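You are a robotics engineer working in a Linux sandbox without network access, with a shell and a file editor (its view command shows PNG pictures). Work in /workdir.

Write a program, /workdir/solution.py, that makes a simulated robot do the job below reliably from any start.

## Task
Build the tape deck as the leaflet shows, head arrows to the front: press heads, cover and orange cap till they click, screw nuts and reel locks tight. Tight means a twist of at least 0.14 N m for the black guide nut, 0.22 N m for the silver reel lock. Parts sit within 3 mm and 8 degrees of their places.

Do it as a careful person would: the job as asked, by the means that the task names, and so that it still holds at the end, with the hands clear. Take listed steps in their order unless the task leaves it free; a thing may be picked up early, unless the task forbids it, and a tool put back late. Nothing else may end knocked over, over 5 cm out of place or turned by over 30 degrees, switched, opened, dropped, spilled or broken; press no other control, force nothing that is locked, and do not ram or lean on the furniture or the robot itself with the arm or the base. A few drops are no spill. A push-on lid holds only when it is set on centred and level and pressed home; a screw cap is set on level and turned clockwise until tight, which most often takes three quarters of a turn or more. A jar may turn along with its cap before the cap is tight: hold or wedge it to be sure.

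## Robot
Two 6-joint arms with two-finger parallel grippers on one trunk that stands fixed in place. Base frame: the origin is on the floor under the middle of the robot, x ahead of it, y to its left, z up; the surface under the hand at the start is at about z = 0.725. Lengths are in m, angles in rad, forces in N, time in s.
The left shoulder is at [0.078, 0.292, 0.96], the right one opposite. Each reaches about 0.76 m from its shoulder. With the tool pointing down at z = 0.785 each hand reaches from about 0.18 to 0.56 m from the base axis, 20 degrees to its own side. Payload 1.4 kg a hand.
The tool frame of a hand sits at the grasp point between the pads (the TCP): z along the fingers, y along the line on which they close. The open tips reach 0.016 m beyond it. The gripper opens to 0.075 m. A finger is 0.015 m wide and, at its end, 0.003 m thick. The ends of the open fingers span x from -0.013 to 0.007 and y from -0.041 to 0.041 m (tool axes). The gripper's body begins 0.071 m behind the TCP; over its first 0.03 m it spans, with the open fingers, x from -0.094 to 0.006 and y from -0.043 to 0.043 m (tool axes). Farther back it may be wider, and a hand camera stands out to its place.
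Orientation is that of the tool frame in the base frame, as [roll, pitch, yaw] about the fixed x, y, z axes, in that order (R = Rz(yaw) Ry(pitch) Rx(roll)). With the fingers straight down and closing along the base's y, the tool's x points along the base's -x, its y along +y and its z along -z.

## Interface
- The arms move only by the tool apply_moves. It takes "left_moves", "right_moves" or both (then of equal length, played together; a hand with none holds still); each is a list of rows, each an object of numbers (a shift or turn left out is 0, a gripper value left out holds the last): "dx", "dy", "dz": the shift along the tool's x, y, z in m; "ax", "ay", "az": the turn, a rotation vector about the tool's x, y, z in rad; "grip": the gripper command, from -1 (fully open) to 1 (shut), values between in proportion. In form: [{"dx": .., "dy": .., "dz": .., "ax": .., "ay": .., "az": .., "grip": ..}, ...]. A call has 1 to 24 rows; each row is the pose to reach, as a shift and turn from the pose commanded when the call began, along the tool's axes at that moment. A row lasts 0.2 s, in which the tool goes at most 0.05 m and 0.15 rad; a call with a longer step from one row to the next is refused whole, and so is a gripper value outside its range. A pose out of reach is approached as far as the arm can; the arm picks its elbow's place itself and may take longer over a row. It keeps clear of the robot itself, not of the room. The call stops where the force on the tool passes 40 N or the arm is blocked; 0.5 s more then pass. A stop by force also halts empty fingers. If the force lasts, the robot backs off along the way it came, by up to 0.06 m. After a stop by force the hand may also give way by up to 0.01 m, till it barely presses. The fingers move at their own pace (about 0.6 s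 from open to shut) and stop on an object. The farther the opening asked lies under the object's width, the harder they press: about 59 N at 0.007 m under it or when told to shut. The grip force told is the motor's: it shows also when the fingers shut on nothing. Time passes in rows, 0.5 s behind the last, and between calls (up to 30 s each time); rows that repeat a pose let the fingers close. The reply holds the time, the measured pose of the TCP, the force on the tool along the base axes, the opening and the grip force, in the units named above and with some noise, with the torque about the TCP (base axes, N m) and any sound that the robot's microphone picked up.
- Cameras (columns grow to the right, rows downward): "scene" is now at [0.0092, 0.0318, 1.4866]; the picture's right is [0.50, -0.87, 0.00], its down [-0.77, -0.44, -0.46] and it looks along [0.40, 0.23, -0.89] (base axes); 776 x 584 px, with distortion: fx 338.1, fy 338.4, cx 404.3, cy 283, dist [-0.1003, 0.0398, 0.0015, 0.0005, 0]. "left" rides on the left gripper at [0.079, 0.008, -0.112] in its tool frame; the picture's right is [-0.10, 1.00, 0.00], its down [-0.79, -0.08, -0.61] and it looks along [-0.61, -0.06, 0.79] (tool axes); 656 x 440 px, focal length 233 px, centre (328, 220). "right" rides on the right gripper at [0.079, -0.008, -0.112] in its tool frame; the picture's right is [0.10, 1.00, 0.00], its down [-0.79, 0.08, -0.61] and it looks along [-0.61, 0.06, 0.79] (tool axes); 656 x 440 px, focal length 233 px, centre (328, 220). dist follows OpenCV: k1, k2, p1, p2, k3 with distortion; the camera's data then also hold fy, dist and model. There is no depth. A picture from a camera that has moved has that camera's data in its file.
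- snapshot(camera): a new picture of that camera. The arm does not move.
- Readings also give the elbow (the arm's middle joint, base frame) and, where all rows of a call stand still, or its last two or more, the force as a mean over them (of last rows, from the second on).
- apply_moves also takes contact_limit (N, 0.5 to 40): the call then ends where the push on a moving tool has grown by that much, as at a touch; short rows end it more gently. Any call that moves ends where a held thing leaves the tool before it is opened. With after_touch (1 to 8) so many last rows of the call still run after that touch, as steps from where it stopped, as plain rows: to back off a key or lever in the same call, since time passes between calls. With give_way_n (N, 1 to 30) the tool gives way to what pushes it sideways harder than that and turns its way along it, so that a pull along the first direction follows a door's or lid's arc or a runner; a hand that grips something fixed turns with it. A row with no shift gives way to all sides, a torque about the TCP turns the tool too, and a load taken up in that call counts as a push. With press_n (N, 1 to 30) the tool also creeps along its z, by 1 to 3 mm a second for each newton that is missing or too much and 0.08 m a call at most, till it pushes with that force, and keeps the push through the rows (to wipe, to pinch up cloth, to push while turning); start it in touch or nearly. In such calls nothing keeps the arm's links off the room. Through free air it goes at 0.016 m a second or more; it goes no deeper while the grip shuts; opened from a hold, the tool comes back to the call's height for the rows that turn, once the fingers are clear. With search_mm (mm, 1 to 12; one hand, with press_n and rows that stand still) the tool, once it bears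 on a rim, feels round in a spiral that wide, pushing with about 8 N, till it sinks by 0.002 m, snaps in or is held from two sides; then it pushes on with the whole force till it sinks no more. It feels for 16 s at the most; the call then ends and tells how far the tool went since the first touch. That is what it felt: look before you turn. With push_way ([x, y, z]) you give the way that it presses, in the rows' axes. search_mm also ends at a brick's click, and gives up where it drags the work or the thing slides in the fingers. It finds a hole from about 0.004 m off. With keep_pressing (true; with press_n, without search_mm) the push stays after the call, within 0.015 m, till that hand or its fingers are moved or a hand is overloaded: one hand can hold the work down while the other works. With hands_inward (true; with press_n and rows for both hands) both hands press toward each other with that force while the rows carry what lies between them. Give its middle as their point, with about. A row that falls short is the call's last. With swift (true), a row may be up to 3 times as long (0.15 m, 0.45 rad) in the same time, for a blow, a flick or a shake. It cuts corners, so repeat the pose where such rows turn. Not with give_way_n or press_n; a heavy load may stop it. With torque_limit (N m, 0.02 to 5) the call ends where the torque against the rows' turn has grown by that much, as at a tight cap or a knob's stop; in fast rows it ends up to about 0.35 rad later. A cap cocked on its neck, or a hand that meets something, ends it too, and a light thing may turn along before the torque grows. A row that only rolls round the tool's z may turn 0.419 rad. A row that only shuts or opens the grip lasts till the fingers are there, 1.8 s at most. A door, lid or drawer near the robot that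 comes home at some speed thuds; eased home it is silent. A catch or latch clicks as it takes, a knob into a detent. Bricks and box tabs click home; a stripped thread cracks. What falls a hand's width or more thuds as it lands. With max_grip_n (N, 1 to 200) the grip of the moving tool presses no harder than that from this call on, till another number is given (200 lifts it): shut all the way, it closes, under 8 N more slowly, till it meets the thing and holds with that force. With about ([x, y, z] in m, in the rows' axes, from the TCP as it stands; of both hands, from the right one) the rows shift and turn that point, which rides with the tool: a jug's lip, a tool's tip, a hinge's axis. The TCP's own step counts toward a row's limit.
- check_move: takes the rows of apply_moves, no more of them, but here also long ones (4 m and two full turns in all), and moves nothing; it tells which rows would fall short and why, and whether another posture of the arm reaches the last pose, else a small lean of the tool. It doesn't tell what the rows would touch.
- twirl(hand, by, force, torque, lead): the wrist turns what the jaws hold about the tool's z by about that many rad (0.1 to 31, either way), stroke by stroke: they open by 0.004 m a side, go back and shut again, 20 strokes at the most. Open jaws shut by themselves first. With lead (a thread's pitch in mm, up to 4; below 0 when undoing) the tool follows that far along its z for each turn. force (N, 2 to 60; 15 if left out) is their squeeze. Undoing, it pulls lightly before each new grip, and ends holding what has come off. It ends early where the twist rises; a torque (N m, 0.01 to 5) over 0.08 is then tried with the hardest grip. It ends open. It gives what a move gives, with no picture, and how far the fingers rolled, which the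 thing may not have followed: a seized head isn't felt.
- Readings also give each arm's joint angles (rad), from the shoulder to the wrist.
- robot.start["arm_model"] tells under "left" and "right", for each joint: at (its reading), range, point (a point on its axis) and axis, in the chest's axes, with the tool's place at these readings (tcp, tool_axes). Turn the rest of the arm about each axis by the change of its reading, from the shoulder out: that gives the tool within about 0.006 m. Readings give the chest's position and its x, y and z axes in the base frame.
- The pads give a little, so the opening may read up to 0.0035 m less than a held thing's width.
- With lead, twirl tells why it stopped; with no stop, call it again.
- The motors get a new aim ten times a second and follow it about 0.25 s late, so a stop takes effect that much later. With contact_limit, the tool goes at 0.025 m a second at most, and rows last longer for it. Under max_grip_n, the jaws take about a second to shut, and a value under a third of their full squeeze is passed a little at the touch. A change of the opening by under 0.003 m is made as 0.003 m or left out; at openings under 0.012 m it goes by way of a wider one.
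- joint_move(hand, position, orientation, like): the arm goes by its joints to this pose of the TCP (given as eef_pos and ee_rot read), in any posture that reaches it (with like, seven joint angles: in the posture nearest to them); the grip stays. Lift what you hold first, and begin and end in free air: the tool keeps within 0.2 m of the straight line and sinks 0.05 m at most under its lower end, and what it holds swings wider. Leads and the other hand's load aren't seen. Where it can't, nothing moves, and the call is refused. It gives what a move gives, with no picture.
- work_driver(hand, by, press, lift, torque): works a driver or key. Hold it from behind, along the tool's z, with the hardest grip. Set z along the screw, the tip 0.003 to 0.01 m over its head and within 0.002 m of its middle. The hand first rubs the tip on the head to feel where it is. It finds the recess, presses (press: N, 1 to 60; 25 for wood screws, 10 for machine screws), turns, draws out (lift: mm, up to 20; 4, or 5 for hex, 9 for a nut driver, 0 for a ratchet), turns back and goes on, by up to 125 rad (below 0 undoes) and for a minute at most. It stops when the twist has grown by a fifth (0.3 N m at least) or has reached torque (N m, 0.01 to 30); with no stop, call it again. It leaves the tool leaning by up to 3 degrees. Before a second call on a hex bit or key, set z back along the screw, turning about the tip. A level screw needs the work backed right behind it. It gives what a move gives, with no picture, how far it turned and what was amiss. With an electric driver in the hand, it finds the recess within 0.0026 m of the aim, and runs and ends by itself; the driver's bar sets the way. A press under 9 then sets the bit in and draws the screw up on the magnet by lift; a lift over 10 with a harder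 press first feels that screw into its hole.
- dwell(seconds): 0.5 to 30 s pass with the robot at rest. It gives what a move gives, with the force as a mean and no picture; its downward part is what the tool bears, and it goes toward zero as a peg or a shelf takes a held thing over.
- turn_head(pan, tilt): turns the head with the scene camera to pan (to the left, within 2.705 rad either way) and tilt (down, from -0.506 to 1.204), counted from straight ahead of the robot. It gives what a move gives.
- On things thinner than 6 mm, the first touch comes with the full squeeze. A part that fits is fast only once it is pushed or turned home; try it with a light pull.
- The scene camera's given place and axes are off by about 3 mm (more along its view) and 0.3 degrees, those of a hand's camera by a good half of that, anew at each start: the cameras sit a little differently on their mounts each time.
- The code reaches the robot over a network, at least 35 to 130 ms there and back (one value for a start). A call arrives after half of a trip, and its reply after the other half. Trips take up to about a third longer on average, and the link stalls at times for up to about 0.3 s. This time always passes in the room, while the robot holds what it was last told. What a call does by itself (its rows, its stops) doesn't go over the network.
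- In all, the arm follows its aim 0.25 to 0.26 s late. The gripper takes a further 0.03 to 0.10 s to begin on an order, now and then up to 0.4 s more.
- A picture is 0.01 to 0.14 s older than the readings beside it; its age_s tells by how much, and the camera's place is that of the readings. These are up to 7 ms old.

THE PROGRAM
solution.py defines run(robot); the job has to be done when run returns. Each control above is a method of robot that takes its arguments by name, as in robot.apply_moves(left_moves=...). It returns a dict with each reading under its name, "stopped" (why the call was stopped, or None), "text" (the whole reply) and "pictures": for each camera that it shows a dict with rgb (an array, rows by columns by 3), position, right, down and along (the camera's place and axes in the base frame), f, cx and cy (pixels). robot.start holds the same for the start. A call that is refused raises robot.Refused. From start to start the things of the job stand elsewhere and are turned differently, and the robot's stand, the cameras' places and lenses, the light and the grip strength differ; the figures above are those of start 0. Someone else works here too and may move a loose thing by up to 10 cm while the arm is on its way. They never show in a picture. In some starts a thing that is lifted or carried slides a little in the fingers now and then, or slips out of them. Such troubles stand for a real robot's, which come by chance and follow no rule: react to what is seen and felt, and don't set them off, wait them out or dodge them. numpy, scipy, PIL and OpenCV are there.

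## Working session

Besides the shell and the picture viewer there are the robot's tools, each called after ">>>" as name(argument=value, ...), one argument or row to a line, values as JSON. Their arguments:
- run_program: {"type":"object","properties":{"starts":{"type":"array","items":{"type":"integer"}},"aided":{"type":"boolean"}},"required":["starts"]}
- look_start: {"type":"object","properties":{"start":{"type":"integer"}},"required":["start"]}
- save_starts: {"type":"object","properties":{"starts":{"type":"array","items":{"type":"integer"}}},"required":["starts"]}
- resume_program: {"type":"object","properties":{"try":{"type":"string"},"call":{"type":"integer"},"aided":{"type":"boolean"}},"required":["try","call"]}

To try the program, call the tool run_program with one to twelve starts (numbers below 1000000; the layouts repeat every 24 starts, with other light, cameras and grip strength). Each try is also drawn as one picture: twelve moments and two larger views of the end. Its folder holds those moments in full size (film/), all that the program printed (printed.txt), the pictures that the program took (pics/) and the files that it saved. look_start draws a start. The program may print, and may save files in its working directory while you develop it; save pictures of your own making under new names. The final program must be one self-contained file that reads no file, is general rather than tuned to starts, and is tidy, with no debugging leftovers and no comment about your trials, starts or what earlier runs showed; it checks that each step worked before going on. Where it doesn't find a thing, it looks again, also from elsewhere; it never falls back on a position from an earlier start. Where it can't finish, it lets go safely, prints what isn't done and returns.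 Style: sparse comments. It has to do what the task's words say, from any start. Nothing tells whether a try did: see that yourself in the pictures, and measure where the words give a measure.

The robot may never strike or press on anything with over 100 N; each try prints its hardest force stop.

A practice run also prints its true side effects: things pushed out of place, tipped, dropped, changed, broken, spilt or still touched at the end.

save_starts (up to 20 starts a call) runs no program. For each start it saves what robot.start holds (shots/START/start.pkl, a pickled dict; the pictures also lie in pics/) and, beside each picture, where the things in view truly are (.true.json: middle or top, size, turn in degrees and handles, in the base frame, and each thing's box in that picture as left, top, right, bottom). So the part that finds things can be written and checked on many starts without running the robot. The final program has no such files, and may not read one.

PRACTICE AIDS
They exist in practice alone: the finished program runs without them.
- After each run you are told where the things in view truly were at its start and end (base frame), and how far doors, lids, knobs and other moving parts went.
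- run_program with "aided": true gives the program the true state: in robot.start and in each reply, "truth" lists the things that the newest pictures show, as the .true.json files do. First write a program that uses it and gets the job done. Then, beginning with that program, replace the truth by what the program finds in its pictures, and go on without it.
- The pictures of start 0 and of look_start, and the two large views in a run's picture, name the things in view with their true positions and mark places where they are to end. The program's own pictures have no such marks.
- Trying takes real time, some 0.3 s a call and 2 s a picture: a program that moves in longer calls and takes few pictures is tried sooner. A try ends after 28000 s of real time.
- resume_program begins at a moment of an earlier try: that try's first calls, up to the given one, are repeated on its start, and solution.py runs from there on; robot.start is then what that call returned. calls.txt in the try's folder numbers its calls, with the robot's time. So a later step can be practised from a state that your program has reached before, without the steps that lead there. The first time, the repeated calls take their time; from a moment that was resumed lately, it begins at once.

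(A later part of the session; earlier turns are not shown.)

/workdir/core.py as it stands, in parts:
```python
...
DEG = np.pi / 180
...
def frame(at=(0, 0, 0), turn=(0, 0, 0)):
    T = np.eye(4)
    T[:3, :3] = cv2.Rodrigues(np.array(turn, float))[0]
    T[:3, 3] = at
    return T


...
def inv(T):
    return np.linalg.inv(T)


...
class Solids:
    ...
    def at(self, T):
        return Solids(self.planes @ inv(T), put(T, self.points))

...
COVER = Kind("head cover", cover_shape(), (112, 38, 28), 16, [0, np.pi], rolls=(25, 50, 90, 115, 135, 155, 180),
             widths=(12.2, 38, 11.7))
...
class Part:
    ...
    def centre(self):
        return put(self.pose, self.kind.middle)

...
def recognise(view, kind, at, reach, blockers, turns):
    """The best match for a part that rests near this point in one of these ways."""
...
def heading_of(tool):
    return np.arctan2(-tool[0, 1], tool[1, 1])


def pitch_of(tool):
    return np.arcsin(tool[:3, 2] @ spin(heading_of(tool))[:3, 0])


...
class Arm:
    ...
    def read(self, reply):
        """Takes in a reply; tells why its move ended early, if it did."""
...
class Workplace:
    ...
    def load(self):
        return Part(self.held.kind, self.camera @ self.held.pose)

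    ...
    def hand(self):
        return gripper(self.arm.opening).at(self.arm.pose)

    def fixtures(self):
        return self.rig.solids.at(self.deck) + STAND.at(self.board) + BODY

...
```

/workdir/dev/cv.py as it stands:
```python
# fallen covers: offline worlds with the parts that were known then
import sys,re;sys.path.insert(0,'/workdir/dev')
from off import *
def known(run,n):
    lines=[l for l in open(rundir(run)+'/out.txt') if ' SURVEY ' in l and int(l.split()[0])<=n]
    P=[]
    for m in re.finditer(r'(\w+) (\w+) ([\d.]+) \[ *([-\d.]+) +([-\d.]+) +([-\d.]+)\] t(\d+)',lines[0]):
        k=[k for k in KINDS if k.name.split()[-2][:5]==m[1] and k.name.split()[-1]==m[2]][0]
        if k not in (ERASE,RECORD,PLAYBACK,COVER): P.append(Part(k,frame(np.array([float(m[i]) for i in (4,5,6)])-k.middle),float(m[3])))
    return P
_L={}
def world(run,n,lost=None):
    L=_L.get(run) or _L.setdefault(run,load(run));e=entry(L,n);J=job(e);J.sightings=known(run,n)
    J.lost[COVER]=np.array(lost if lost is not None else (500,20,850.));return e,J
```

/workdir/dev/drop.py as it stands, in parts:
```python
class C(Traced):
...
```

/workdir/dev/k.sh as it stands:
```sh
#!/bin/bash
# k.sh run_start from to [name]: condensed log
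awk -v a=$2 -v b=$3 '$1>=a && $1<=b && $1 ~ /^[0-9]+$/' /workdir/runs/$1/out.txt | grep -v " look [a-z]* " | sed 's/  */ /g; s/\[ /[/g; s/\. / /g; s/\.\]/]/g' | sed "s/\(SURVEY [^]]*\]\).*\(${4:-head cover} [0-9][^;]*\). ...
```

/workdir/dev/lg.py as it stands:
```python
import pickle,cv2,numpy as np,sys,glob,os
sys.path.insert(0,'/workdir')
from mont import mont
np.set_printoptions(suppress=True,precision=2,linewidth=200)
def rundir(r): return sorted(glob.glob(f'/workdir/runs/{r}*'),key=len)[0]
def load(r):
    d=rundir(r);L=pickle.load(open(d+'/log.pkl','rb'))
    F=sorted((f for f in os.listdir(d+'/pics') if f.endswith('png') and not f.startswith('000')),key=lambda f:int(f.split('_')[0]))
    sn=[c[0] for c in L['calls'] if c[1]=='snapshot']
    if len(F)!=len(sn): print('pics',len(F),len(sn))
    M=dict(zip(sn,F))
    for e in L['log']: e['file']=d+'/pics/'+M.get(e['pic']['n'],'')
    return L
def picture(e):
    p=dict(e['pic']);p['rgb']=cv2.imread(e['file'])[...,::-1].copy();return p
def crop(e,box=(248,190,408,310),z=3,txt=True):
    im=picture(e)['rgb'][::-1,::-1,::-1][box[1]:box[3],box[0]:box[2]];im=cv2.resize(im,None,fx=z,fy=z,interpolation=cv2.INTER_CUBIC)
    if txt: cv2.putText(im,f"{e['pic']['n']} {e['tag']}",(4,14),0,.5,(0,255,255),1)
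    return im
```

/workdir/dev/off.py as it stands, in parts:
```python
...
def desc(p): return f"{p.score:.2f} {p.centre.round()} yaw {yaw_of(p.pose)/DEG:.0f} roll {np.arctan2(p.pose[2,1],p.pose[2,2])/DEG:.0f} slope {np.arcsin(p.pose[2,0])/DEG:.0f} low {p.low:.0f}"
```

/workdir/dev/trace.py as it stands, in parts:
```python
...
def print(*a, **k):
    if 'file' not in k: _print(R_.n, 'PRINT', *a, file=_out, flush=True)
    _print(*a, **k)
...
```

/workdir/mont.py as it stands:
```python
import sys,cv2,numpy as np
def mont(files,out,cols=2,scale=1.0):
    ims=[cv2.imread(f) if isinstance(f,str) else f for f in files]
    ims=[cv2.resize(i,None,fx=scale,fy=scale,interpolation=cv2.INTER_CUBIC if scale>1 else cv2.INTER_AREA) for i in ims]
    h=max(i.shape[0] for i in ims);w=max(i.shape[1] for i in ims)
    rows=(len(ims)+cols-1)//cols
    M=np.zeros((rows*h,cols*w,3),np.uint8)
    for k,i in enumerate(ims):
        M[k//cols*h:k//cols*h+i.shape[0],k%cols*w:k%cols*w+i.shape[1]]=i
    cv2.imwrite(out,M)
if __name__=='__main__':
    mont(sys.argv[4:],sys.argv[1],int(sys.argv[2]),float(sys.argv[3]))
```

```bash
cd /workdir && sed -n '238,320p' src/20_models.py; sed -n 1,85p src/30_vision.py
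```

```text
    for r, z in ((13, 1.6), (10.8, 8), (13, 14.4)):
        s.face("steel", r * circle(24) + (0, 0, z), circle(24))
    for inner, outer, way in ((3.3, 0, -1), (12.7, 16, 1)):
        s.drum(13, *sorted((inner, outer)))
        s.ring(13, outer, ANY)
        s.ring(13, inner, ANY, spread=1.5)
        s.ring(3.7, outer, ANY, n=16, spread=.8)
        for paint in ("steel", "ground"):
            s.face(paint, 9.5 * circle(12) + (0, 0, outer), way * UP)
    return s


def reel_shape(paint):
    s = Shape()
    s.drum(63.5, 0, 10)
    s.ring(63.5, 10, ANY, n=80, spread=1.5)
    s.face(paint, 58.5 * circle(24) + (0, 0, 10))
    s.drum(18, 10, 22, DARK, rims=True)
    s.face("black", 13 * circle(12) + (0, 0, 22))
    s.face("black", 18 * circle(24) + (0, 0, 16), circle(24))
    s.ring(4.3, 22, DARK, n=16)
    return s


class Kind:
    """A sort of part. Its frame lies in the middle of its foot, with the deck's axes once it is in place."""

    def __init__(self, name, shape, size, tips, turns=None, reversible=False, rolls=None, widths=None):
        self.name, self.shape, self.size = name, shape, np.array(size, float)
        self.widths = np.array(widths or size)  # what it measures along each axis where the fingers take it
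        self.middle = self.size[2] / 2 * UP
        self.tips = tips  # how far above the foot the fingertips stay
        self.turns = turns  # the turns about its axis that leave it the same; all if None
        self.reversible = reversible
        self.radius = norm(shape.solids.points[:, :2]).max()
        self.bulk = Solids.hull(corners(*np.outer(size, (-.5, .5))) + self.middle) if turns else shape.solids
        yaws = np.arange(0, 360, 15) * DEG
        self.standing = [np.eye(4)] if turns is None else [spin(yaw) for yaw in yaws[:24 // len(turns)]]
        self.large = self.radius > 30
        tips = [(0, 90, 0), (0, -90, 0), (90, 0, 0), (-90, 0, 0), (0, 180, 0)][:5 if turns else 1]
        if self.large:
            tips = [(roll, 0, 0) for roll in rolls] + tips[:1 if turns else 0]
            yaws = np.arange(0, 360, 7.5 if turns else 30) * DEG
        self.fallen = [spin(yaw) @ frame(turn=np.array(tip) * DEG) for tip in tips for yaw in yaws]
        if not (self.large or turns or reversible):
            self.fallen.append(frame(turn=(0, np.pi, 0)))
        self.leaning = [spin(yaw) @ frame(turn=(0, 45 * DEG, 0)) for yaw in yaws if not (self.large or turns)]


ERASE, RECORD, PLAYBACK = (Kind(f"{paint} {name} head", head_shape(paint), (18, 21.5, 21), 9, [0])
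                           for paint, name in (("black", "erase"), ("red", "record"), ("green", "playback")))
COVER = Kind("head cover", cover_shape(), (112, 38, 28), 16, [0, np.pi], rolls=(25, 50, 90, 115, 135, 155, 180),
             widths=(12.2, 38, 11.7))
SLEEVE = Kind("capstan sleeve", round_shape(6.1, 22, "grey", bore=3.4), (12, 12, 22), 8, reversible=True)
PINCH = Kind("rubber pinch roller", pinch_shape(), (28, 28, 14), 3, reversible=True)
CAP = Kind("orange roller cap", round_shape(9.6, 10, "orange", WARM, faint=True), (19, 19, 10), 3.5)
SPACER = Kind("brass spacer", round_shape(7, 10, "brass", bore=3.4), (14, 14, 10), 3.5, reversible=True)
ROLLER = Kind("guide roller", roller_shape(), (26, 26, 16), 1, reversible=True)
NUT = Kind("black guide nut", round_shape(12.4, 13, "black", faint=True), (25, 25, 13), 4)
SILVER_REEL = Kind("full silver reel", reel_shape("steel"), (36, 36, 22), 11.5, rolls=(10, 22))
GOLD_REEL = Kind("empty gold reel", reel_shape("brass"), (36, 36, 22), 11.5, rolls=(10, 22))
LOCK = Kind("silver reel lock", round_shape(15.4, 14, "steel"), (31, 31, 14), 4)


class Step:
    """A part's place on the deck, the length of the pin that stands above it, and how the part is fixed."""

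    def __init__(self, kind, at, seat, pin, fixing=None, torque=0):
        self.kind, self.seat, self.pin, self.fixing, self.torque = kind, frame((*at, seat)), pin, fixing, torque
        self.hover = 17. if kind is COVER else 6.  # how far over its pin it is lined up; the cover has to clear the heads


LEAFLET = ([Step(kind, at, 6, 6, "click") for kind, at in zip((ERASE, RECORD, PLAYBACK), PEGS)]
           + [Step(COVER, np.mean(COVER_PINS, 0), 6, 9, "click"),
              Step(SLEEVE, CAPSTAN, 6, 24), Step(PINCH, PINCH_PIN, 10, 22), Step(CAP, PINCH_PIN, 24, 8, "click")]
           + [Step(SPACER, at, 0, 35) for at in POSTS] + [Step(ROLLER, at, 10, 25) for at in POSTS]
           + [Step(NUT, at, 26, 9, "screw", .14) for at in POSTS]
           + [Step(kind, at, 12, 32) for kind, at in zip((SILVER_REEL, GOLD_REEL), SPINDLES)]
           + [Step(LOCK, at, 34, 10, "screw", .22) for at in SPINDLES])
KINDS = sorted({step.kind for step in LEAFLET}, key=lambda kind: (-kind.radius, kind.name))

# ---------------------------------------------------------------- vision

def lens_pose(picture):
    axes = np.column_stack([picture[k] for k in ("right", "down", "along")])
    return frame(np.array(picture["position"]) * 1e3, Rotation.from_matrix(axes).as_rotvec())


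class View:
    """A picture without distortion, and the camera's pose."""

    def __init__(self, picture, pose=None, gain=1.):
        self.f = picture["f"]
        self.centre = np.array([picture["cx"], picture["cy"]]) - .5
        self.rgb = np.float32(picture["rgb"])
        if np.any(picture.get("dist", 0)):
            lens = np.array([[self.f, 0, self.centre[0]], [0, self.f, self.centre[1]], [0, 0, 1]])
            real = lens.copy()
            real[1, 1] = picture.get("fy", self.f)
            self.rgb = cv2.undistort(self.rgb, real, np.array(picture["dist"]), None, lens)
        self.pose = lens_pose(picture) if pose is None else pose
        self.gain = gain

    def moved(self, pose):
        view = copy.copy(self)
        view.pose = pose
        return view

    @cached_property
    def light(self):
        return np.log(cv2.GaussianBlur(np.float32(self.rgb * self.gain), (0, 0), .6) + 12)

    @cached_property
    def paints(self):
        """For each paint, how well each pixel agrees with it."""
        u, v = -np.diff(self.light, axis=2).transpose(2, 0, 1)
        odds = np.array([-((u - a) ** 2 + (v - b) ** 2) / (2 * .06 ** 2) for a, b in HUES.values()])
        odds = np.exp(odds - odds.max(0))
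        paints = dict(zip(HUES, odds / odds.sum(0)))
        level = self.light.mean(2)
        glare, white = np.clip((self.rgb[..., 1:] - (225, 205)) / 15, 0, 1).transpose(2, 0, 1).astype(np.float32)
        neutral = paints["grey"] + paints["slate"]
        steel = np.maximum(paints["grey"] + np.clip(level - 4, .7, 1) * paints["slate"], glare * white)
        paints.update(black=neutral * np.clip((5.05 - level) / .65, .25, 1), grey=steel * (1 - .3 * glare),
                      steel=steel * np.clip((level - 3.5) / .9, 0, 1), brass=np.maximum(paints["brass"], .7 * glare),
                      slate=paints["slate"] + .3 * paints["grey"], red=paints["red"] + paints["pink"],
                      ground=np.maximum(sum(paints[name] for name in ("board", "green", "wood", "brown")), glare),
                      plain=.4 + .6 * np.exp(-(self.slopes ** 2).sum((2, 3)) / .07 ** 2))
        return paints

    @cached_property
    def slopes(self):
        light = cv2.GaussianBlur(self.light, (0, 0), .9)
        return np.stack(np.gradient(light, axis=(1, 0)), 2)

    def project(self, T, points):
        """Pixels and camera coordinates of points given in the frame T."""
        A = inv(self.pose) @ T
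        local = np.asarray(points, float) @ A[..., :3, :3].swapaxes(-1, -2) + (A[:, None, :3, 3] if A.ndim > 2 else A[:3, 3])
        return local[..., :2] / np.maximum(local[..., 2:], 5) * self.f + self.centre, local

    def sample(self, pixels, image=None, how=cv2.INTER_CUBIC):
        pixels = np.float32(pixels)
        return cv2.remap(self.rgb if image is None else image, pixels[..., 0], pixels[..., 1], how,
                         borderMode=cv2.BORDER_REPLICATE)

    def shows(self, T, points, blockers):
        pixels, local = self.project(T, points)
        inside = (local[:, 2] > 20) & (pixels > 4).all(1) & (pixels < np.array(self.rgb.shape[1::-1]) - 5).all(1)
        inside[inside] = ~blockers.hides(self.pose[:3, 3], put(T, points[inside]), 1.5)
        return inside

    def visible_edges(self, shape, T, blockers):
        eye = put(inv(T), self.pose[:3, 3])
        edges = shape.seen_from(eye)
        edges = edges[self.shows(T, edges[:, :3], blockers)]
        return edges[~shape.solids.hides(eye, edges[:, :3], -.35)]

    def pick(self, image, poses, points):
        column, row = np.rint(self.project(poses, points)[0]).astype(int).T
        return image[row.T.clip(0, image.shape[0] - 1), column.T.clip(0, image.shape[1] - 1)]

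    def normals(self, edges, T):
        at, along, out = (self.project(T, edges[:, :3] + .1 * way)[0] for way in (0, edges[:, 3:6], edges[:, 6:9]))
        along = (along - at) / (norm(along - at)[:, None] + 1e-12)
```

```bash
cd /workdir && dev/k.sh 022_start1 25 130 | head -90
```

```text
25 between 0.83 tilt 0 miss [0.4 0.4 1.1]
27 load 0.83 ch [-0.5 -0.8 0.2] tilt 1
27 picked True 37.2 tips 14.75
27 TESTDROP 61 52
30 PRINT head cover: test drop
30 RESUME
35 SITS 0.01 [0 -0.1 7.7] 0 truth None
37 SURVEY [] head cover 0.65 [527 7 751] t0
39 inspect 0.65 moved [-1.1 -0.7 0.5] tilt 0 
39 plan True [526 6 752] pitch 25 take 28 56 [-30 65 -38 -47 -14 -30] place 46 56 [5 34 5 -35 -25 -94]
41 between 0.64 tilt 0 miss [-0.8 0.1 -0.6]
43 load 0.71 ch [1.1 0.7 -0.1] tilt 1
43 picked True 38.3 tips 17.06
45 load 0.7 ch [0.1 0 0.2] tilt 0 off [1.2 2.1 49.2]
47 load 0.72 ch [0 0 0] tilt 0 off [-0.6 -0.5 22.8]
49 load 0.73 ch [-0 0 -0.1] tilt 1 off [-0.3 1.6 27 ]
51 load 0.73 ch [-0 0 -0] tilt 0 off [0.1 0.1 25.5]
52 PECK 3 [0 0] depth 7.28 off [-4.1 -1.4] F [-0.3 0.3 1 ] tilt 0
55 !! apply the held thing left the tool; the commanded pose is now the 
55 CLICK False 3 '' [6.6 2.4 -16.3]
59 load 0.02 ch [0.1 0.1 -0.2] tilt 0 off [-0.2 0.8 24.1]
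61 load 0.02 ch [-0 -0.1 0 ] tilt 0 off [0.2 0.4 25.7]
63 load 0.02 ch [0.1 -0.1 4.5] tilt 1 off [0.3 -0.1 31.1]
65 load 0.02 ch [0 0 -4.5] tilt 1 off [-0.3 -0.5 21.9]
67 load 0.01 ch [-0.1 -0 0 ] tilt 0 off [0.5 0.1 26.5]
69 load 0.01 ch [-0 0.1 0 ] tilt 0 off [-0.2 -0.1 25.6]
70 PECK 6 [0 0] depth 4.71 off [-1 -0.5] F [1.5 0.5 1.5] tilt 0
73 CLICK False 3 '' [-1.2 -1.4 2.6]
75 load 0.01 ch [-0.1 0.1 -0 ] tilt 0 off [0.5 -0.5 24.7]
77 load 0.01 ch [-0 -0 0] tilt 0 off [-0.8 -1.3 24.2]
79 load 0.01 ch [-0 -0 -0] tilt 0 off [-0.6 -0.9 26.2]
81 load 0.02 ch [-0 0.1 0 ] tilt 0 off [0.4 -1.5 26.7]
82 PECK 4 [-0 -1.2] depth 6.29 off [-0.5 -2.1] F [0.6 0.6 4 ] tilt 0
85 CLICK False 3 '' [-0.7 -2.3 2.2]
87 load 0.01 ch [-0 -0 0] tilt 0 off [0.3 1.6 27 ]
89 load 0.02 ch [0 -0 -0] tilt 0 off [0.9 0.4 24.7]
91 load 0.02 ch [-0.1 0 0.1] tilt 0 off [0.6 2.2 27.1]
93 load 0.02 ch [0.1 -0 -0 ] tilt 0 off [0 1.2 25.6]
94 PECK 4 [0 1.2] depth 6.29 off [-0.9 0.5] F [0.1 0.9 2 ] tilt 0
97 CLICK False 3 '' [-0.6 -0.3 2 ]
99 load 0.02 ch [-0 0 -0] tilt 0 off [0.8 -0.4 25.8]
101 load 0.02 ch [0 -0.1 0 ] tilt 0 off [1.6 0.6 26.2]
103 load 0.01 ch [0.1 0.1 -0 ] tilt 0 off [1.7 0.4 25.7]
105 load 0.02 ch [-0 -0 0] tilt 0 off [1.3 -0.7 26.9]
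107 load 0.02 ch [-0.1 0 0 ] tilt 0 off [1.2 0.5 26.1]
109 load 0.02 ch [0.1 -0.1 -0 ] tilt 0 off [0.2 -0.2 24.5]
110 PECK 6 [1.2 -0 ] depth 6.17 off [-0.8 -1 ] F [1.1 -0.2 0.9] tilt 0
113 CLICK False 3 '' [-0.8 -1.6 2 ]
115 load 0.01 ch [0.1 -0.2 -0 ] tilt 0 off [-1.5 -0.2 26.8]
117 load 0.01 ch [-0 -0.1 -9 ] tilt 1 off [-0.4 0.3 17.9]
119 load 0.02 ch [0.1 0.5 8.9] tilt 1 off [-0.6 0.8 34.3]
121 load 0.01 ch [-0 -0.2 0 ] tilt 0 off [-1.2 0.1 25.4]
123 load 0.01 ch [-0.1 0.1 0 ] tilt 0 off [-1.2 0.3 27.1]
125 load 0.01 ch [0.2 -0 -0.1] tilt 0 off [-1.6 -0.6 24.5]
126 PECK 6 [-1.2 0 ] depth 5.8 off [-2.2 -1.2] F [0.5 0.2 0.7] tilt 0
129 CLICK False 3 '' [-3.8 -3.7 -3.1]
130 PRINT head cover: it does not go on
130 RESUME
```

```bash
cd /workdir && cat dev/show.py | head -50; sed -n '52,60p' runs/022_start1/calls.txt | cut -c1-260; python dev/show.py wide 022_start1 43 51 59 133 ; dev/k.sh 022_start1 130 150 | head -20; ls runs/022_start1 runs/022_start1/film | head -30
```

```text
# show.py run n1 n2 ... : crops round the fingers, with the model's held part drawn in
import sys;sys.path.insert(0,'/workdir/dev')
from lg import *
from core import *
K={k.name:k for k in KINDS}
def draw(e,parts=(),box=(248,180,408,300),z=3,gamma=.8):
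    p=picture(e);v=View(p,e['cam']);im=np.uint8(255*(p['rgb']/255)**gamma)[::-1,::-1,::-1][box[1]:box[3],box[0]:box[2]];im=cv2.resize(im,None,fx=z,fy=z,interpolation=cv2.INTER_CUBIC)
    parts=list(parts)+([(K[e['held'][0]],e['cam']@e['held'][1])] if e.get('held') else [])
    for k,T in parts:
        ed=v.visible_edges(k.shape,T,gripper(e['opening']).at(e['tool']))
        for u in v.project(T,ed[:,:3])[0]: cv2.circle(im,tuple(np.int32(((np.array([655,439])-u-box[:2]+.5)*z-.5).round())),1,(255,0,255),-1)
    cv2.putText(im,f"{e['pic']['n']} {e['tag']}",(4,14),0,.5,(0,255,255),1);return im
if __name__=='__main__':
    ims=[];box=(248,180,408,300);z=3
    for a in sys.argv[1:]:
        if a=='wide': box=(128,110,528,410);z=1.2
        elif a=='full': box=(0,0,656,440);z=.75
        elif a=='near': box=(248,180,408,300);z=3
        elif '_' in a: L=load(a)
        else: ims.append(draw(min(L['log'],key=lambda e:abs(e['pic']['n']-int(a))),box=box,z=z))
    mont(ims,'/workdir/v/a.png',3)
52 128.2 s apply_moves
53 130.8 s apply_moves
54 133.5 s apply_moves
55 135.3 s apply_moves
56 137.3 s apply_moves
57 138.1 s joint_move
58 140.0 s apply_moves
59 140.1 s snapshot
60 142.2 s apply_moves
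130 PRINT head cover: it does not go on
130 RESUME
135 SITS 0.01 [-0 -0.1 7.8] 0 truth None
139 SURVEY [] head cover 0.53 [352 307 737] t174
141 inspect 0.88 moved [-2.4 3.8 7.8] tilt 160 
144 inspect 0.77 moved [-0.6 -0.7 -0.2] tilt 160 
144 plan False [349 310 744] pitch 30 take 63 50 [14 23 54 -85 -34 -107] place 36 56 [-33 53 39 -42 49 -35]
146 between 0.67 tilt 161 miss [2.6 -1.3 -1.4]
148 between 0.68 tilt 162 miss [1.5 0.5 -1.6]
150 between 0.65 tilt 162 miss [0.2 -0.4 -1.7]
runs/022_start1:
calls.txt
film
film.png
log.pkl
out.txt
pics
printed.txt
solution.py

runs/022_start1/film:
00_0s.png
01_41s.png
02_76s.png
03_118s.png
04_151s.png
05_211s.png
06_263s.png
07_411s.png
08_551s.png
09_806s.png
10_946s.png
11_1079s.png
```

View /workdir/v/a.png

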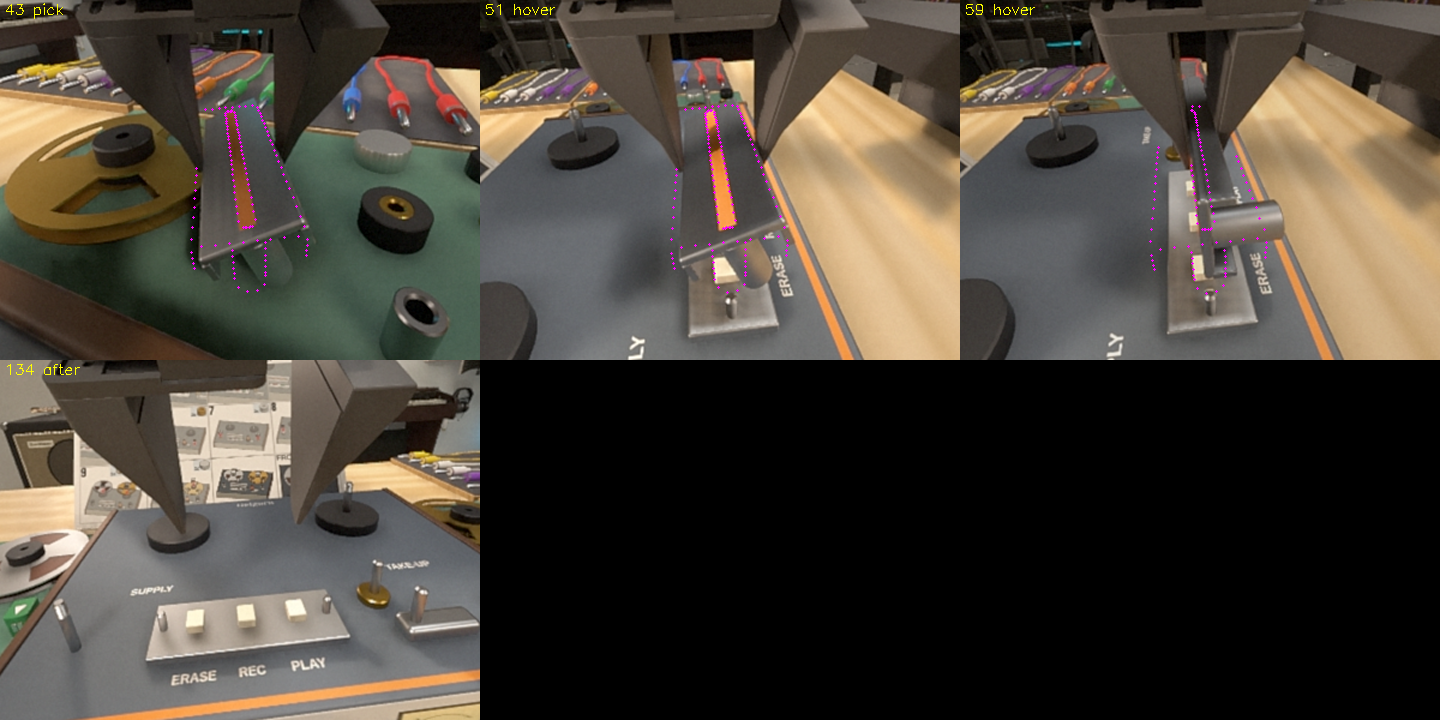

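```bash
cd /workdir && cat > /tmp/a.py <<'E'
import sys;sys.path.insert(0,'/workdir/dev')
from cv import *
ims=[]
for n in (37,39,41,43):
    e,J=world('022_start1',n)
    v=J.view;b=J.hand()+J.fixtures();sp=np.array([526,6,737.])
    a=recognise(v,COVER,sp,12,b,COVER.standing);c=recognise(v,COVER,sp,12,b,COVER.fallen)
    print(n,desc(a),'|',desc(c))
    ims+=[at(e,a.centre,[a]),at(e,a.centre,[c])]
mont(ims,'/workdir/v/a.png',4)
E
python /tmp/a.py; dev/k.sh 022_start1 150 330 | grep -v "load\|between" | head -50
```

```text
37 0.65 [527.   7. 751.] yaw 116 roll 0 slope -0 low 737 | 0.75 [521.   6. 755.] yaw 116 roll 22 slope 0 low 740
39 0.43 [532.  -6. 750.] yaw 116 roll -0 slope 0 low 736 | 0.70 [526.   4. 750.] yaw 116 roll 1 slope -1 low 735
41 0.58 [526.   6. 752.] yaw 116 roll 0 slope -0 low 738 | 0.67 [521.   4. 754.] yaw 116 roll 23 slope -0 low 738
43 0.66 [528.   8. 752.] yaw 117 roll 0 slope -0 low 738 | 0.66 [528.   6. 751.] yaw 117 roll 3 slope -0 low 737
152 picked True 37.0 tips 1.2
152 SETDOWN
161 inspect None at [244 349 781] was 0.70 
163 SURVEY [] head cover 0.60 [243 426 742] t168
165 inspect None at [243 426 742] was 0.60 
167 SURVEY [] head cover 0.62 [277 335 737] t172
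169 inspect 0.76 moved [-0.1 1.3 5 ] tilt 179 
169 plan False [277 336 742] pitch -40 take 25 56 [39 47 32 -49 -30 45] place 32 56 [19 20 55 -96 49 61]
197 picked False 37.2 tips 7.43
197 SETDOWN
206 inspect None at [297 507 781] was 0.70 
208 SURVEY [] head cover 0.61 [285 583 746] t160
210 inspect 0.56 moved [-1.6 -3.4 -0.4] tilt 154 
210 plan False [283 580 746] pitch 41 take 49 45 [51 31 63 -138 8 45] place 29 56 [40 46 37 -39 -38 37]
216 picked True 37.0 tips 3.02
216 SETDOWN
225 inspect None at [246 301 781] was 0.70 
227 SURVEY [] head cover 0.59 [248 218 736] t169
230 inspect 0.75 moved [-2.2 2.6 3 ] tilt 177 
230 plan False [246 221 739] pitch -40 take 30 56 [-50 50 27 -43 26 -30] place 32 56 [-21 20 55 -97 -49 -57]
252 picked False 37.2 tips 14.0
252 SETDOWN
261 inspect None at [295 100 782] was 0.70 
261 PRINT head cover: it is not to be found
261 RESUME
266 SITS 0.0 [-0 0 -0.1] 0 truth None
266 PRINT head cover: it is not to be found
266 RESUME
271 SITS 0.0 [-0 0 0.2] 0 truth None
271 PRINT head cover: it is not to be found
271 RESUME
276 SITS 0.0 [-0.1 0 -1.2] 0 truth None
276 PRINT head cover: it is not to be found
276 RESUME
281 SITS 0.0 [-0 0 -0.7] 0 truth None
281 PRINT head cover: it is not to be found
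281 RESUME
286 SITS 0.0 [-0 -0 0] 0 truth None
286 PRINT head cover: it is not to be found
286 RESUME
291 SITS 0.0 [-0.1 -0 -1.5] 0 truth None
291 PRINT head cover: it is not to be found
291 PRINT SKIP the head cover has failed 9 times
293 == 4 capstan sleeve clock 835.7 cpu 369
295 inspect 0.53 moved [-0.9 -0.7 -0.1] t-e [-0.2 0.8 0.1] tilt 0/0 
295 plan True [454 59 748] pitch 0 take 25 30 [-35 66 -38 -26 0 -39] place 31 30 [-13 49 -16 -29 0 -1]
297 feel 737.0 corr [-0.8 -0.3 -1.5] tips 0.32 Fz 4.0 
301 picked True 11.9 tips 5.81
308 PECK 2 [0 0] depth 10.86 off [-1.2 -0.1] F [-1.6 1.7 1.4] t-e [2.1 -1 -1.5] tilt 1/0
309 lowered True [-1 0.1 0.8] [2.4 -0.5 3.4]
```

View /workdir/v/a.png

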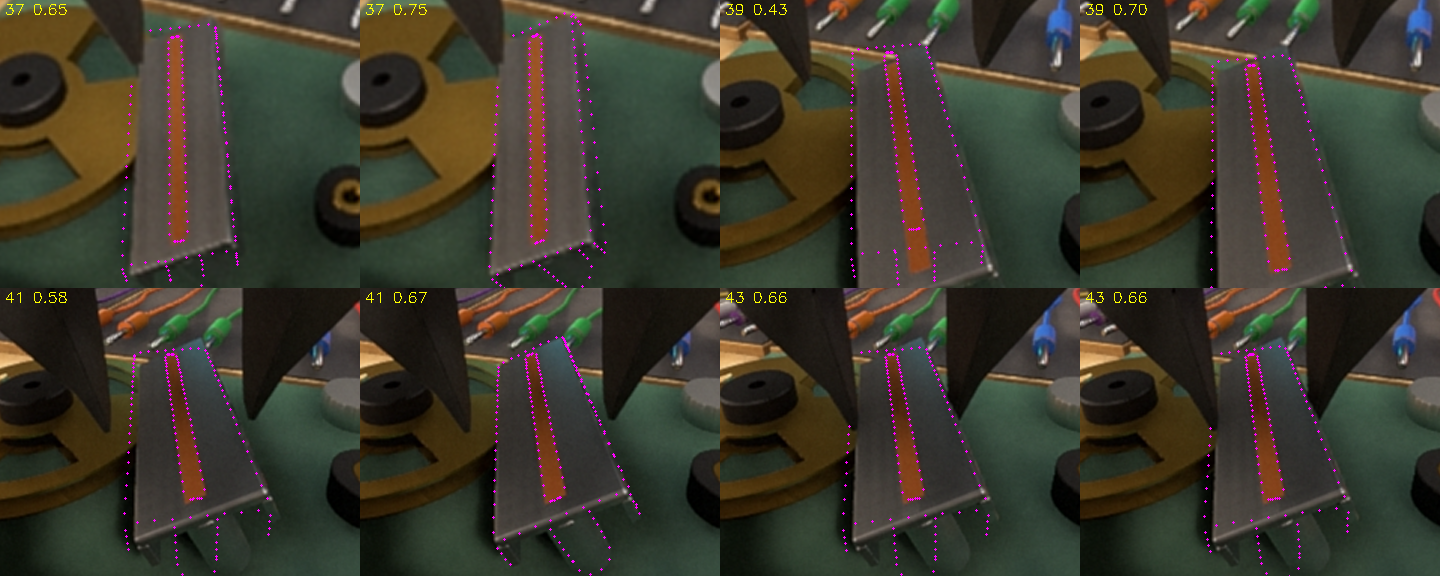

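```bash
cd /workdir && python - <<'E'
import sys;sys.path.insert(0,'/workdir/dev')
from show import *
L=load('022_start1')
for e in L['log']:
    n=e['pic']['n']
    if 150<=n<=163 or 197<=n<=208 or 216<=n<=227 or 252<=n<=262: print(n,e['tag'],e['tool'][:3,3].round(),'h',round(heading_of(e['tool'])/DEG),'p',round(pitch_of(e['tool'])/DEG),round(e['opening'],1))
E
python dev/show.py full 022_start1 152 156 161 201 206 220 225 256 261
```

```text
150 pick [348. 315. 751.] h -92 p 30 50.2
152 pick [347. 315. 750.] h -92 p 30 37.0
155 pick [248. 343. 808.] h -90 p -62 37.0
161 above [241. 364. 833.] h 91 p -47 56.1
163 survey [250. 348. 881.] h 15 p 0 56.1
197 pick [276. 345. 747.] h 91 p -40 37.2
200 pick [292. 492. 809.] h 90 p 52 37.2
206 above [297. 521. 834.] h 86 p -34 56.1
208 survey [359. 497. 879.] h 102 p 0 56.1
216 pick [284. 579. 750.] h 88 p 42 37.0
219 pick [247. 306. 808.] h 90 p -52 37.0
225 above [245. 284. 834.] h -88 p -44 55.9
227 survey [249. 347. 881.] h 13 p 0 55.9
252 pick [241. 214. 749.] h -89 p -40 37.2
255 pick [292. 108. 809.] h -90 p 52 37.0
261 above [291.  87. 838.] h -104 p -25 56.1
```

View /workdir/v/a.png

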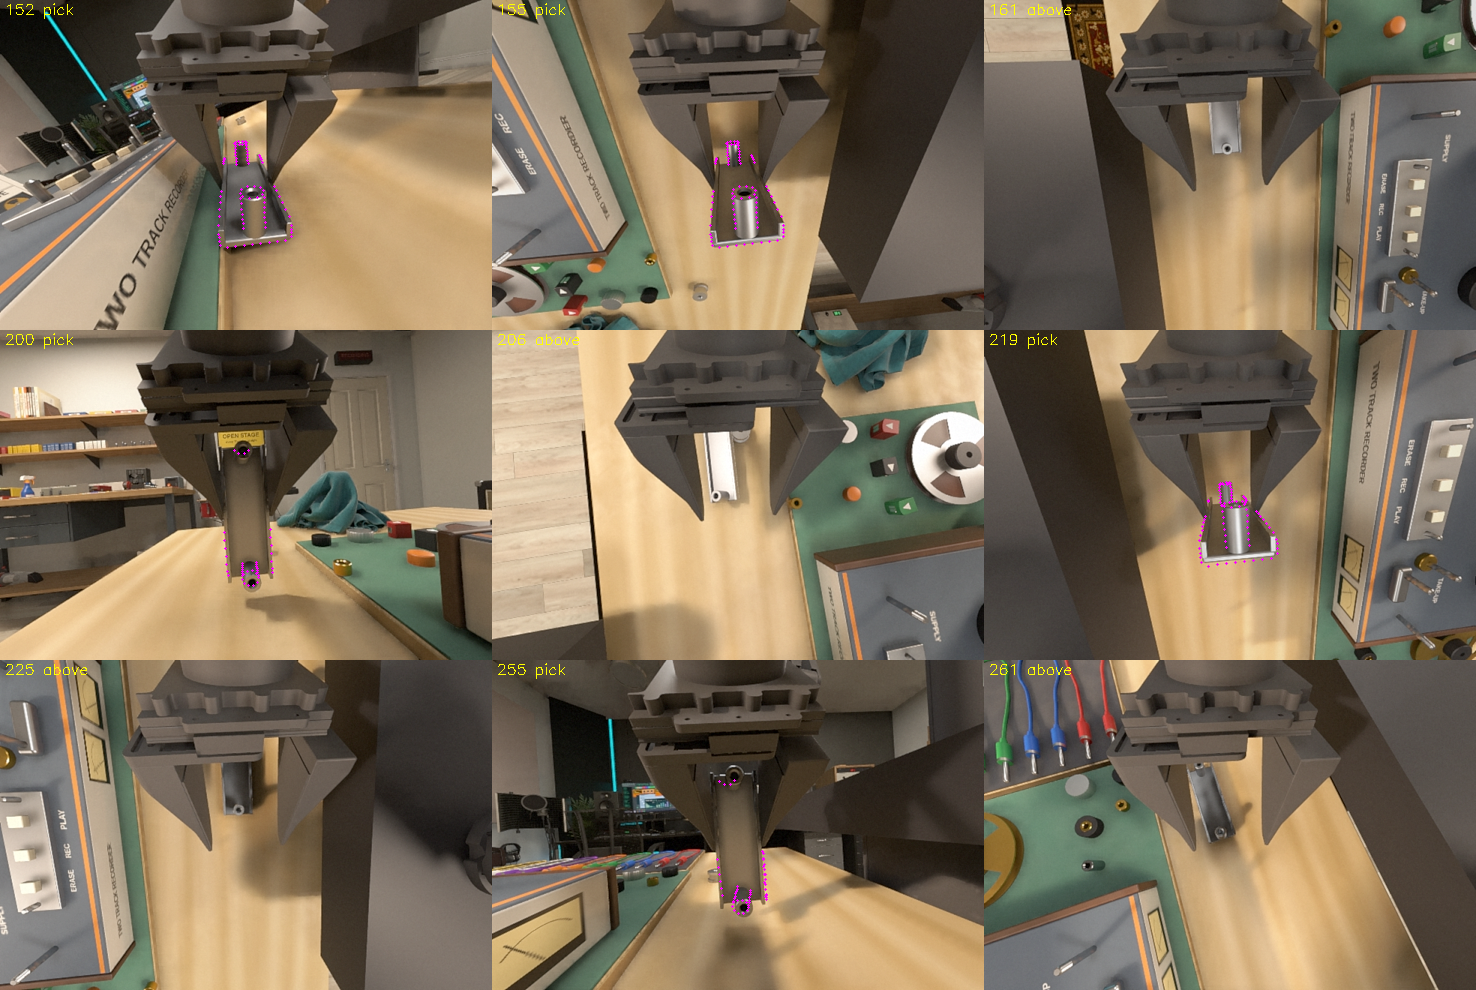

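```bash
cd /workdir && cat dev/trace.py | sed -n 1,200p | cut -c1-260
```

```text
import traceback as _tb
class Traced(Job):
    tag = 'start'; step = None
    def true(s, kind, near):
        things = getattr(s.robot, 'things', None)
        if not things: return None
        for t in things:
            if 'deck' in t['name']: s.TD = spin(t['yaw'] * DEG, (t['centre'][0] * 1e3, t['centre'][1] * 1e3, t['centre'][2] * 1e3 + 3))
        if not hasattr(s, 'TD'): return None
        C = s.deck @ inv(s.TD); c = [(put(C, np.array(t['centre']) * 1e3), t) for t in things if t['name'] == kind.name]
        if not c: return None
        p, t = min(c, key=lambda x: norm(x[0] - near))
        return p, t['yaw'] * DEG + yaw_of(C), t['tilt']
    def err(s, part):
        t = s.true(part.kind, part.centre)
        if t is None: return f"tilt {tilt_of(part.pose) / DEG:.0f}"
        return f"t-e {(t[0] - part.centre).round(1)}" + (f" yaw {wrap(t[1] - yaw_of(part.pose)) / DEG:.0f}" if part.kind.turns else '') + f" tilt {t[2]}/{tilt_of(part.pose) / DEG:.0f}"
    def align(s):
        before = s.arm.pose; s.aligned = Job.align(s)
        LOG.append(dict(tag=s.tag, pic=s.robot.pic, truth=getattr(s.robot, 'things', None), q=s.arm.q, tool=s.arm.pose, cam=s.camera, deck=s.deck, board=s.board, opening=s.arm.opening,
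                        aligned=s.aligned >= .6, aim=s.arm.aim, gain=s.arm.gain, done=[LEAFLET.index(x) for x in s.done], step=s.step, held=s.held and (s.held.kind.name, s.held.pose)))
        P('   look', s.tag, '' if s.aligned >= .6 else 'NOT ALIGNED', twist(before, s.arm.pose)[:3], round(s.aligned, 2))
        return s.aligned
    def orient(s): P('ORIENT'); Job.orient(s)
    def survey(s, kinds, near=None):
        s.tag = 'survey'; Job.survey(s, kinds, near)
        P('SURVEY', [k.name for k in s.missing(kinds)], '; '.join(f"{p.kind.name.split()[-2][:5]} {p.kind.name.split()[-1]} {p.score:.2f} {p.centre.round()} t{tilt_of(p.pose) / DEG:.0f}" for p in s.loose()))
    def inspect(s, part):
        s.tag = 'above'; r = Job.inspect(s, part)
        P(' inspect', r and f"{r.score:.2f} moved {(r.centre - part.centre).round(1)} {s.err(r)}" or f"None at {part.centre.round()} was {part.score:.2f}", [(p.kind.name, round(float(p.score), 2)) for p in s.sightings if p.overlaps(part) and p is not r] or '')
    def feel(s, h):
        C = Job.feel(s, h); p = s.arm.pose[:3, 3]; P(' feel', h, 'corr', (p - put(inv(C), p)).round(1), 'tips', fingertips(s.arm.pose, s.arm.opening)[:, 2].min() - h, 'Fz', s.arm.force[2], 'mount', s.arm.calibration.x[18:21].round(1), 'base', (s.arm.calibratio
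    def find_between_fingers(s, part, guess):
        r = Job.find_between_fingers(s, part, guess)
        P('  between', 'blind' if r is part else round(float(r.score), 2), s.err(r), 'miss', twist(s.arm.pose, frame(r.centre) @ s.grip)[:3].round(1)); return r
    def approach(s, step):
        r = part, take, place, direct = Job.approach(s, step); c = s.arm.calibration; s.grip = frame(-part.centre) @ take.pose
        P(' plan', direct, part.centre.round(), 'pitch', round(pitch_of(take.pose) / DEG), 'take', round(take.cost), round(take.opening), (c.reading(take.pose) / DEG).round(), 'place', round(place.cost), round(place.opening), (c.reading(place.pose) / DEG).roun
    def pick(s, part, take):
        s.tag = 'pick'; r = Job.pick(s, part, take); P(' picked', r, s.arm.opening, 'tips', fingertips(s.arm.pose, s.arm.opening)[:, 2].min() - s.load.low); return r
    def watch_load(s, *a):
        old = s.load; Job.watch_load(s, *a); LOG[-1]['held'] = (s.held.kind.name, s.held.pose); LOG[-1]['taken'] = s.taken
        P('  load', s.held.score, 'ch', (s.load.centre - old.centre).round(1), s.err(s.load), *(('off', s.offset(LEAFLET[s.step]).round(1)) if s.tag == 'hover' else ()))
    def line_up(s, step, turn, aside, *a):
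        s.tag = 'hover'; n = s.robot.n; Job.line_up(s, step, turn, aside, *a); s.aside = aside; s.passes = (s.robot.n - n) // 2
    def set_on(s, *a): s.tag = 'hover'; return Job.set_on(s, *a)
    def release(s, *a, **k): s.tag = 'after'; return Job.release(s, *a, **k)
    def set_down(s, *a): P(' SETDOWN'); Job.set_down(s, *a)
    def peck(s, step):
        e = s.err(s.load); d = Job.peck(s, step); P(' PECK', s.passes, s.aside[:2].round(1), 'depth', d, 'off', s.offset(step)[:2].round(1), 'F', s.arm.force, e); return d
    def click_home(s, step):
        n = len(s.robot.calls); r = Job.click_home(s, step); P(' CLICK', r, len(s.robot.calls) - n, repr(s.arm.heard), s.offset(step).round(1)); return r
    def start_thread(s, step):
        h = heading_of(s.arm.pose); n = len(s.robot.calls); r = Job.start_thread(s, step); P(' THREAD', r, 'turned', round(wrap(h - heading_of(s.arm.pose)) / DEG), s.offset(step).round(1), [(c[3]['left_eef_pos'][2], c[3]['left_contact_force'][2]) for c in s.ro
    def lower(s, step):
        r = Job.lower(s, step); P(' lowered', r, s.offset(step).round(1), s.arm.force); return r
    def regrip(s, foot, *a):
        m, f = s.arm.torque[2], s.arm.force; h = heading_of(s.arm.pose); Job.regrip(s, foot, *a)
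        P('  stroke M', m, 'F', f, 'from', round(h / DEG), 'to', round(heading_of(s.arm.pose) / DEG), 'pads', (put(s.arm.pose, (0, 0, 10)) - foot).round(1), s.arm.opening)
    def tighten(s, step, foot):
        n = len(s.robot.calls); h = heading_of(s.arm.pose); r = Job.tighten(s, step, foot)
        P(' TIGHTEN', r, wrap(h - heading_of(s.arm.pose)) / DEG, [c[3]['left_ft_torque'][2] for c in s.robot.calls[n:]], s.robot.calls[-1][3]['left_gripper_force']); return r
    def sitting(s, step):
        s.tag = 'after'; p = Job.sitting(s, step); t = s.true(step.kind, p.centre); m = twist(s.seat(step), p.pose)
        P(' SITS', p.score, m[:3].round(1), round(m[5] / DEG), 'truth', t and ((t[0] - put(s.seat(step), step.kind.middle)).round(1), round(wrap(t[1] - yaw_of(s.deck)) / DEG), t[2])); return p
    def carry_out(s, step):
        s.step = LEAFLET.index(step); P('==', s.step, step.kind.name, 'clock', s.robot.clock, 'cpu', round(_time.process_time())); Job.carry_out(s, step); dump()
    def give_up(s, part): P(' GIVEUP', part.score, part.centre.round(), round(tilt_of(part.pose) / DEG)); Job.give_up(s, part)
    def resume(s, step): P('RESUME'); return Job.resume(s, step)
_print = print
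def print(*a, **k):
    if 'file' not in k: _print(R_.n, 'PRINT', *a, file=_out, flush=True)
    _print(*a, **k)
_run = run
def traced(robot, job):
    global R_, Job
    R_ = robot = Rec(robot); base = Job; P('layout', layout(robot))
    made = job(robot)
    try:
        for stage in (made.build, made.withdraw):
            try: stage()
            except (Setback, robot.Refused) as trouble: print(f"Stopped: {trouble}")
        print('todo', len(made.todo))
    except Exception: P(_tb.format_exc()); print(_tb.format_exc()[-500:])
    P('END', robot.clock, _time.process_time()); dump()
```

```bash
cd /workdir && cat dev/rec.py dev/lg.py | cut -c1-240
```

```text
# ---- dev recording
import pickle as _pk, time as _time
np.set_printoptions(suppress=True, precision=2, linewidth=220)
_out = open('out.txt', 'w')
LOG = []; CAP_ = 3000
class Rec:
    def __init__(s, robot):
        s.r = robot; s.start = robot.start; s.Refused = robot.Refused; s.n = 0; s.truth = {}; s.calls = []; s.last = None; s.pic = None; s.clock = 0
        s.note(robot.start)
    def note(s, r):
        if 'truth' in r and r['truth']: s.things = r['truth']
    def __getattr__(s, k):
        f = getattr(s.r, k)
        def g(**kw):
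            if s.clock > CAP_ or _time.process_time() > 900: raise TimeoutError('dev cap')
            r = f(**kw); s.n += 1; s.note(r); s.clock = r.get('clock', s.clock)
            s.calls.append((s.n, k, kw, {a: b for a, b in r.items() if a not in ('pictures', 'truth')}))
            if k == 'snapshot':
                p = r['pictures'][kw['camera']]; s.pic = dict({a: b for a, b in p.items() if a != 'rgb'}, n=s.n, cam=kw['camera'])
            else:
                ex = {a: b for a, b in r.items() if a not in s.start and 'joints allow' not in a and 'mean force' not in a and a != 'truth' and a != 'stops so far' and not a.startswith('stopped')}
                if ex or r.get('stopped'): P('   !!', k[:5], str(r.get('stopped') or '').split('(left hand):')[-1][:60], str(ex or '')[:150])
            return r
        return g
R_ = None
def P(*a): print(R_.n if R_ else 0, *[round(float(x), 2) if isinstance(x, (float, np.floating)) else x for x in a], file=_out, flush=True)
def dump():
    _pk.dump(dict(log=LOG, calls=R_.calls, start={k: v for k, v in R_.start.items() if k != 'pictures'}), open('log.pkl', 'wb'))
_TAB={0: [0.2747, 0.1912, 1.0336, 0.3183, -0.1003, 0.9754], 1: [0.3115, 0.238, 0.9749, 0.2668, -0.061, 1.0151], 2: [0.2397, 0.487, 1.0292, 0.2569, -0.0906, 1.024], 3: [0.236, 0.4948, 0.9752, 0.2627, -0.0839, 1.0265], 4: [0.3073, 0.2484, 1.0
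def layout(robot): return min(_TAB,key=lambda k:norm(np.array(_TAB[k])-np.r_[robot.start['left_eef_pos'],robot.start['right_eef_pos']]))
import pickle,cv2,numpy as np,sys,glob,os
sys.path.insert(0,'/workdir')
from mont import mont
np.set_printoptions(suppress=True,precision=2,linewidth=200)
def rundir(r): return sorted(glob.glob(f'/workdir/runs/{r}*'),key=len)[0]
def load(r):
    d=rundir(r);L=pickle.load(open(d+'/log.pkl','rb'))
    F=sorted((f for f in os.listdir(d+'/pics') if f.endswith('png') and not f.startswith('000')),key=lambda f:int(f.split('_')[0]))
    sn=[c[0] for c in L['calls'] if c[1]=='snapshot']
    if len(F)!=len(sn): print('pics',len(F),len(sn))
    M=dict(zip(sn,F))
    for e in L['log']: e['file']=d+'/pics/'+M.get(e['pic']['n'],'')
    return L
def picture(e):
    p=dict(e['pic']);p['rgb']=cv2.imread(e['file'])[...,::-1].copy();return p
def crop(e,box=(248,190,408,310),z=3,txt=True):
    im=picture(e)['rgb'][::-1,::-1,::-1][box[1]:box[3],box[0]:box[2]];im=cv2.resize(im,None,fx=z,fy=z,interpolation=cv2.INTER_CUBIC)
    if txt: cv2.putText(im,f"{e['pic']['n']} {e['tag']}",(4,14),0,.5,(0,255,255),1)
    return im
```

```bash
cd /workdir && cat > /tmp/e.py <<'E'
import sys,glob;sys.path.insert(0,'/workdir/dev')
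from off import *
def rp(r): return frame(np.array(r['left_eef_pos'])*1e3,Rotation.from_euler('xyz',r['left_ee_rot']).as_rotvec())
def lean(T): return np.arcsin(T[2,2])/DEG*-1, np.arcsin(T[2,1])/DEG   # + : top end leans towards the legs
for d in sorted(glob.glob('runs/02[0-2]_*')):
    run=d[5:]
    try: L=load(run)
    except Exception: continue
    lines=open(d+'/out.txt').read().split('\n')
    for i,l in enumerate(lines):
        if 'SETDOWN' not in l: continue
        n=int(l.split()[0]); es=[e for e in L['log'] if e['pic']['n']>n]
        if not es or not es[0]['held'] or es[0]['held'][0]!='head cover': continue
        e=es[0];T=e['cam']@e['held'][1]
        if abs(T[2,0])<.8: continue
        m=e['pic']['n'];C={c[0]:c for c in L['calls']}
        R0=rp(C[m-1][3]);out=[]
        k=m+1
        while k in C and C[k][1]=='apply_moves' and C[k][3]['left_finger_gap']*1e3<e['opening']+3: k+=1
        for j in (k-1,k):
            if j not in C: continue
            R1=rp(C[j][3]);A=e['tool']@inv(R0)@R1@inv(e['tool'])@T
            out.append(f"lean {-lean(A)[0]:.1f} side {lean(A)[1]:.1f} low {Part(COVER,A).low-725:.1f} xy {Part(COVER,A).centre[:2].round()} F {np.round(C[j][3]['left_contact_force'],0)}")
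        nx=next((x for x in lines[i:] if 'inspect' in x),'')
        print(run,n,'p',round(pitch_of(e['tool'])/DEG),'op',round(e['opening']),' -> '.join(out),'|',nx[:40])
E
python /tmp/e.py
```

```text
020_start11 183 p -39 op 11 lean 3.4 side -2.5 low 8.6 xy [247.  50.] F [1. 0. 3.] | Traceback (most recent call last):
  File "/tmp/e.py", line 12, in <module>
    n=int(l.split()[0]); es=[e for e in L['log'] if e['pic']['n']>n]
ValueError: invalid literal for int() with base 10: 'def'
```

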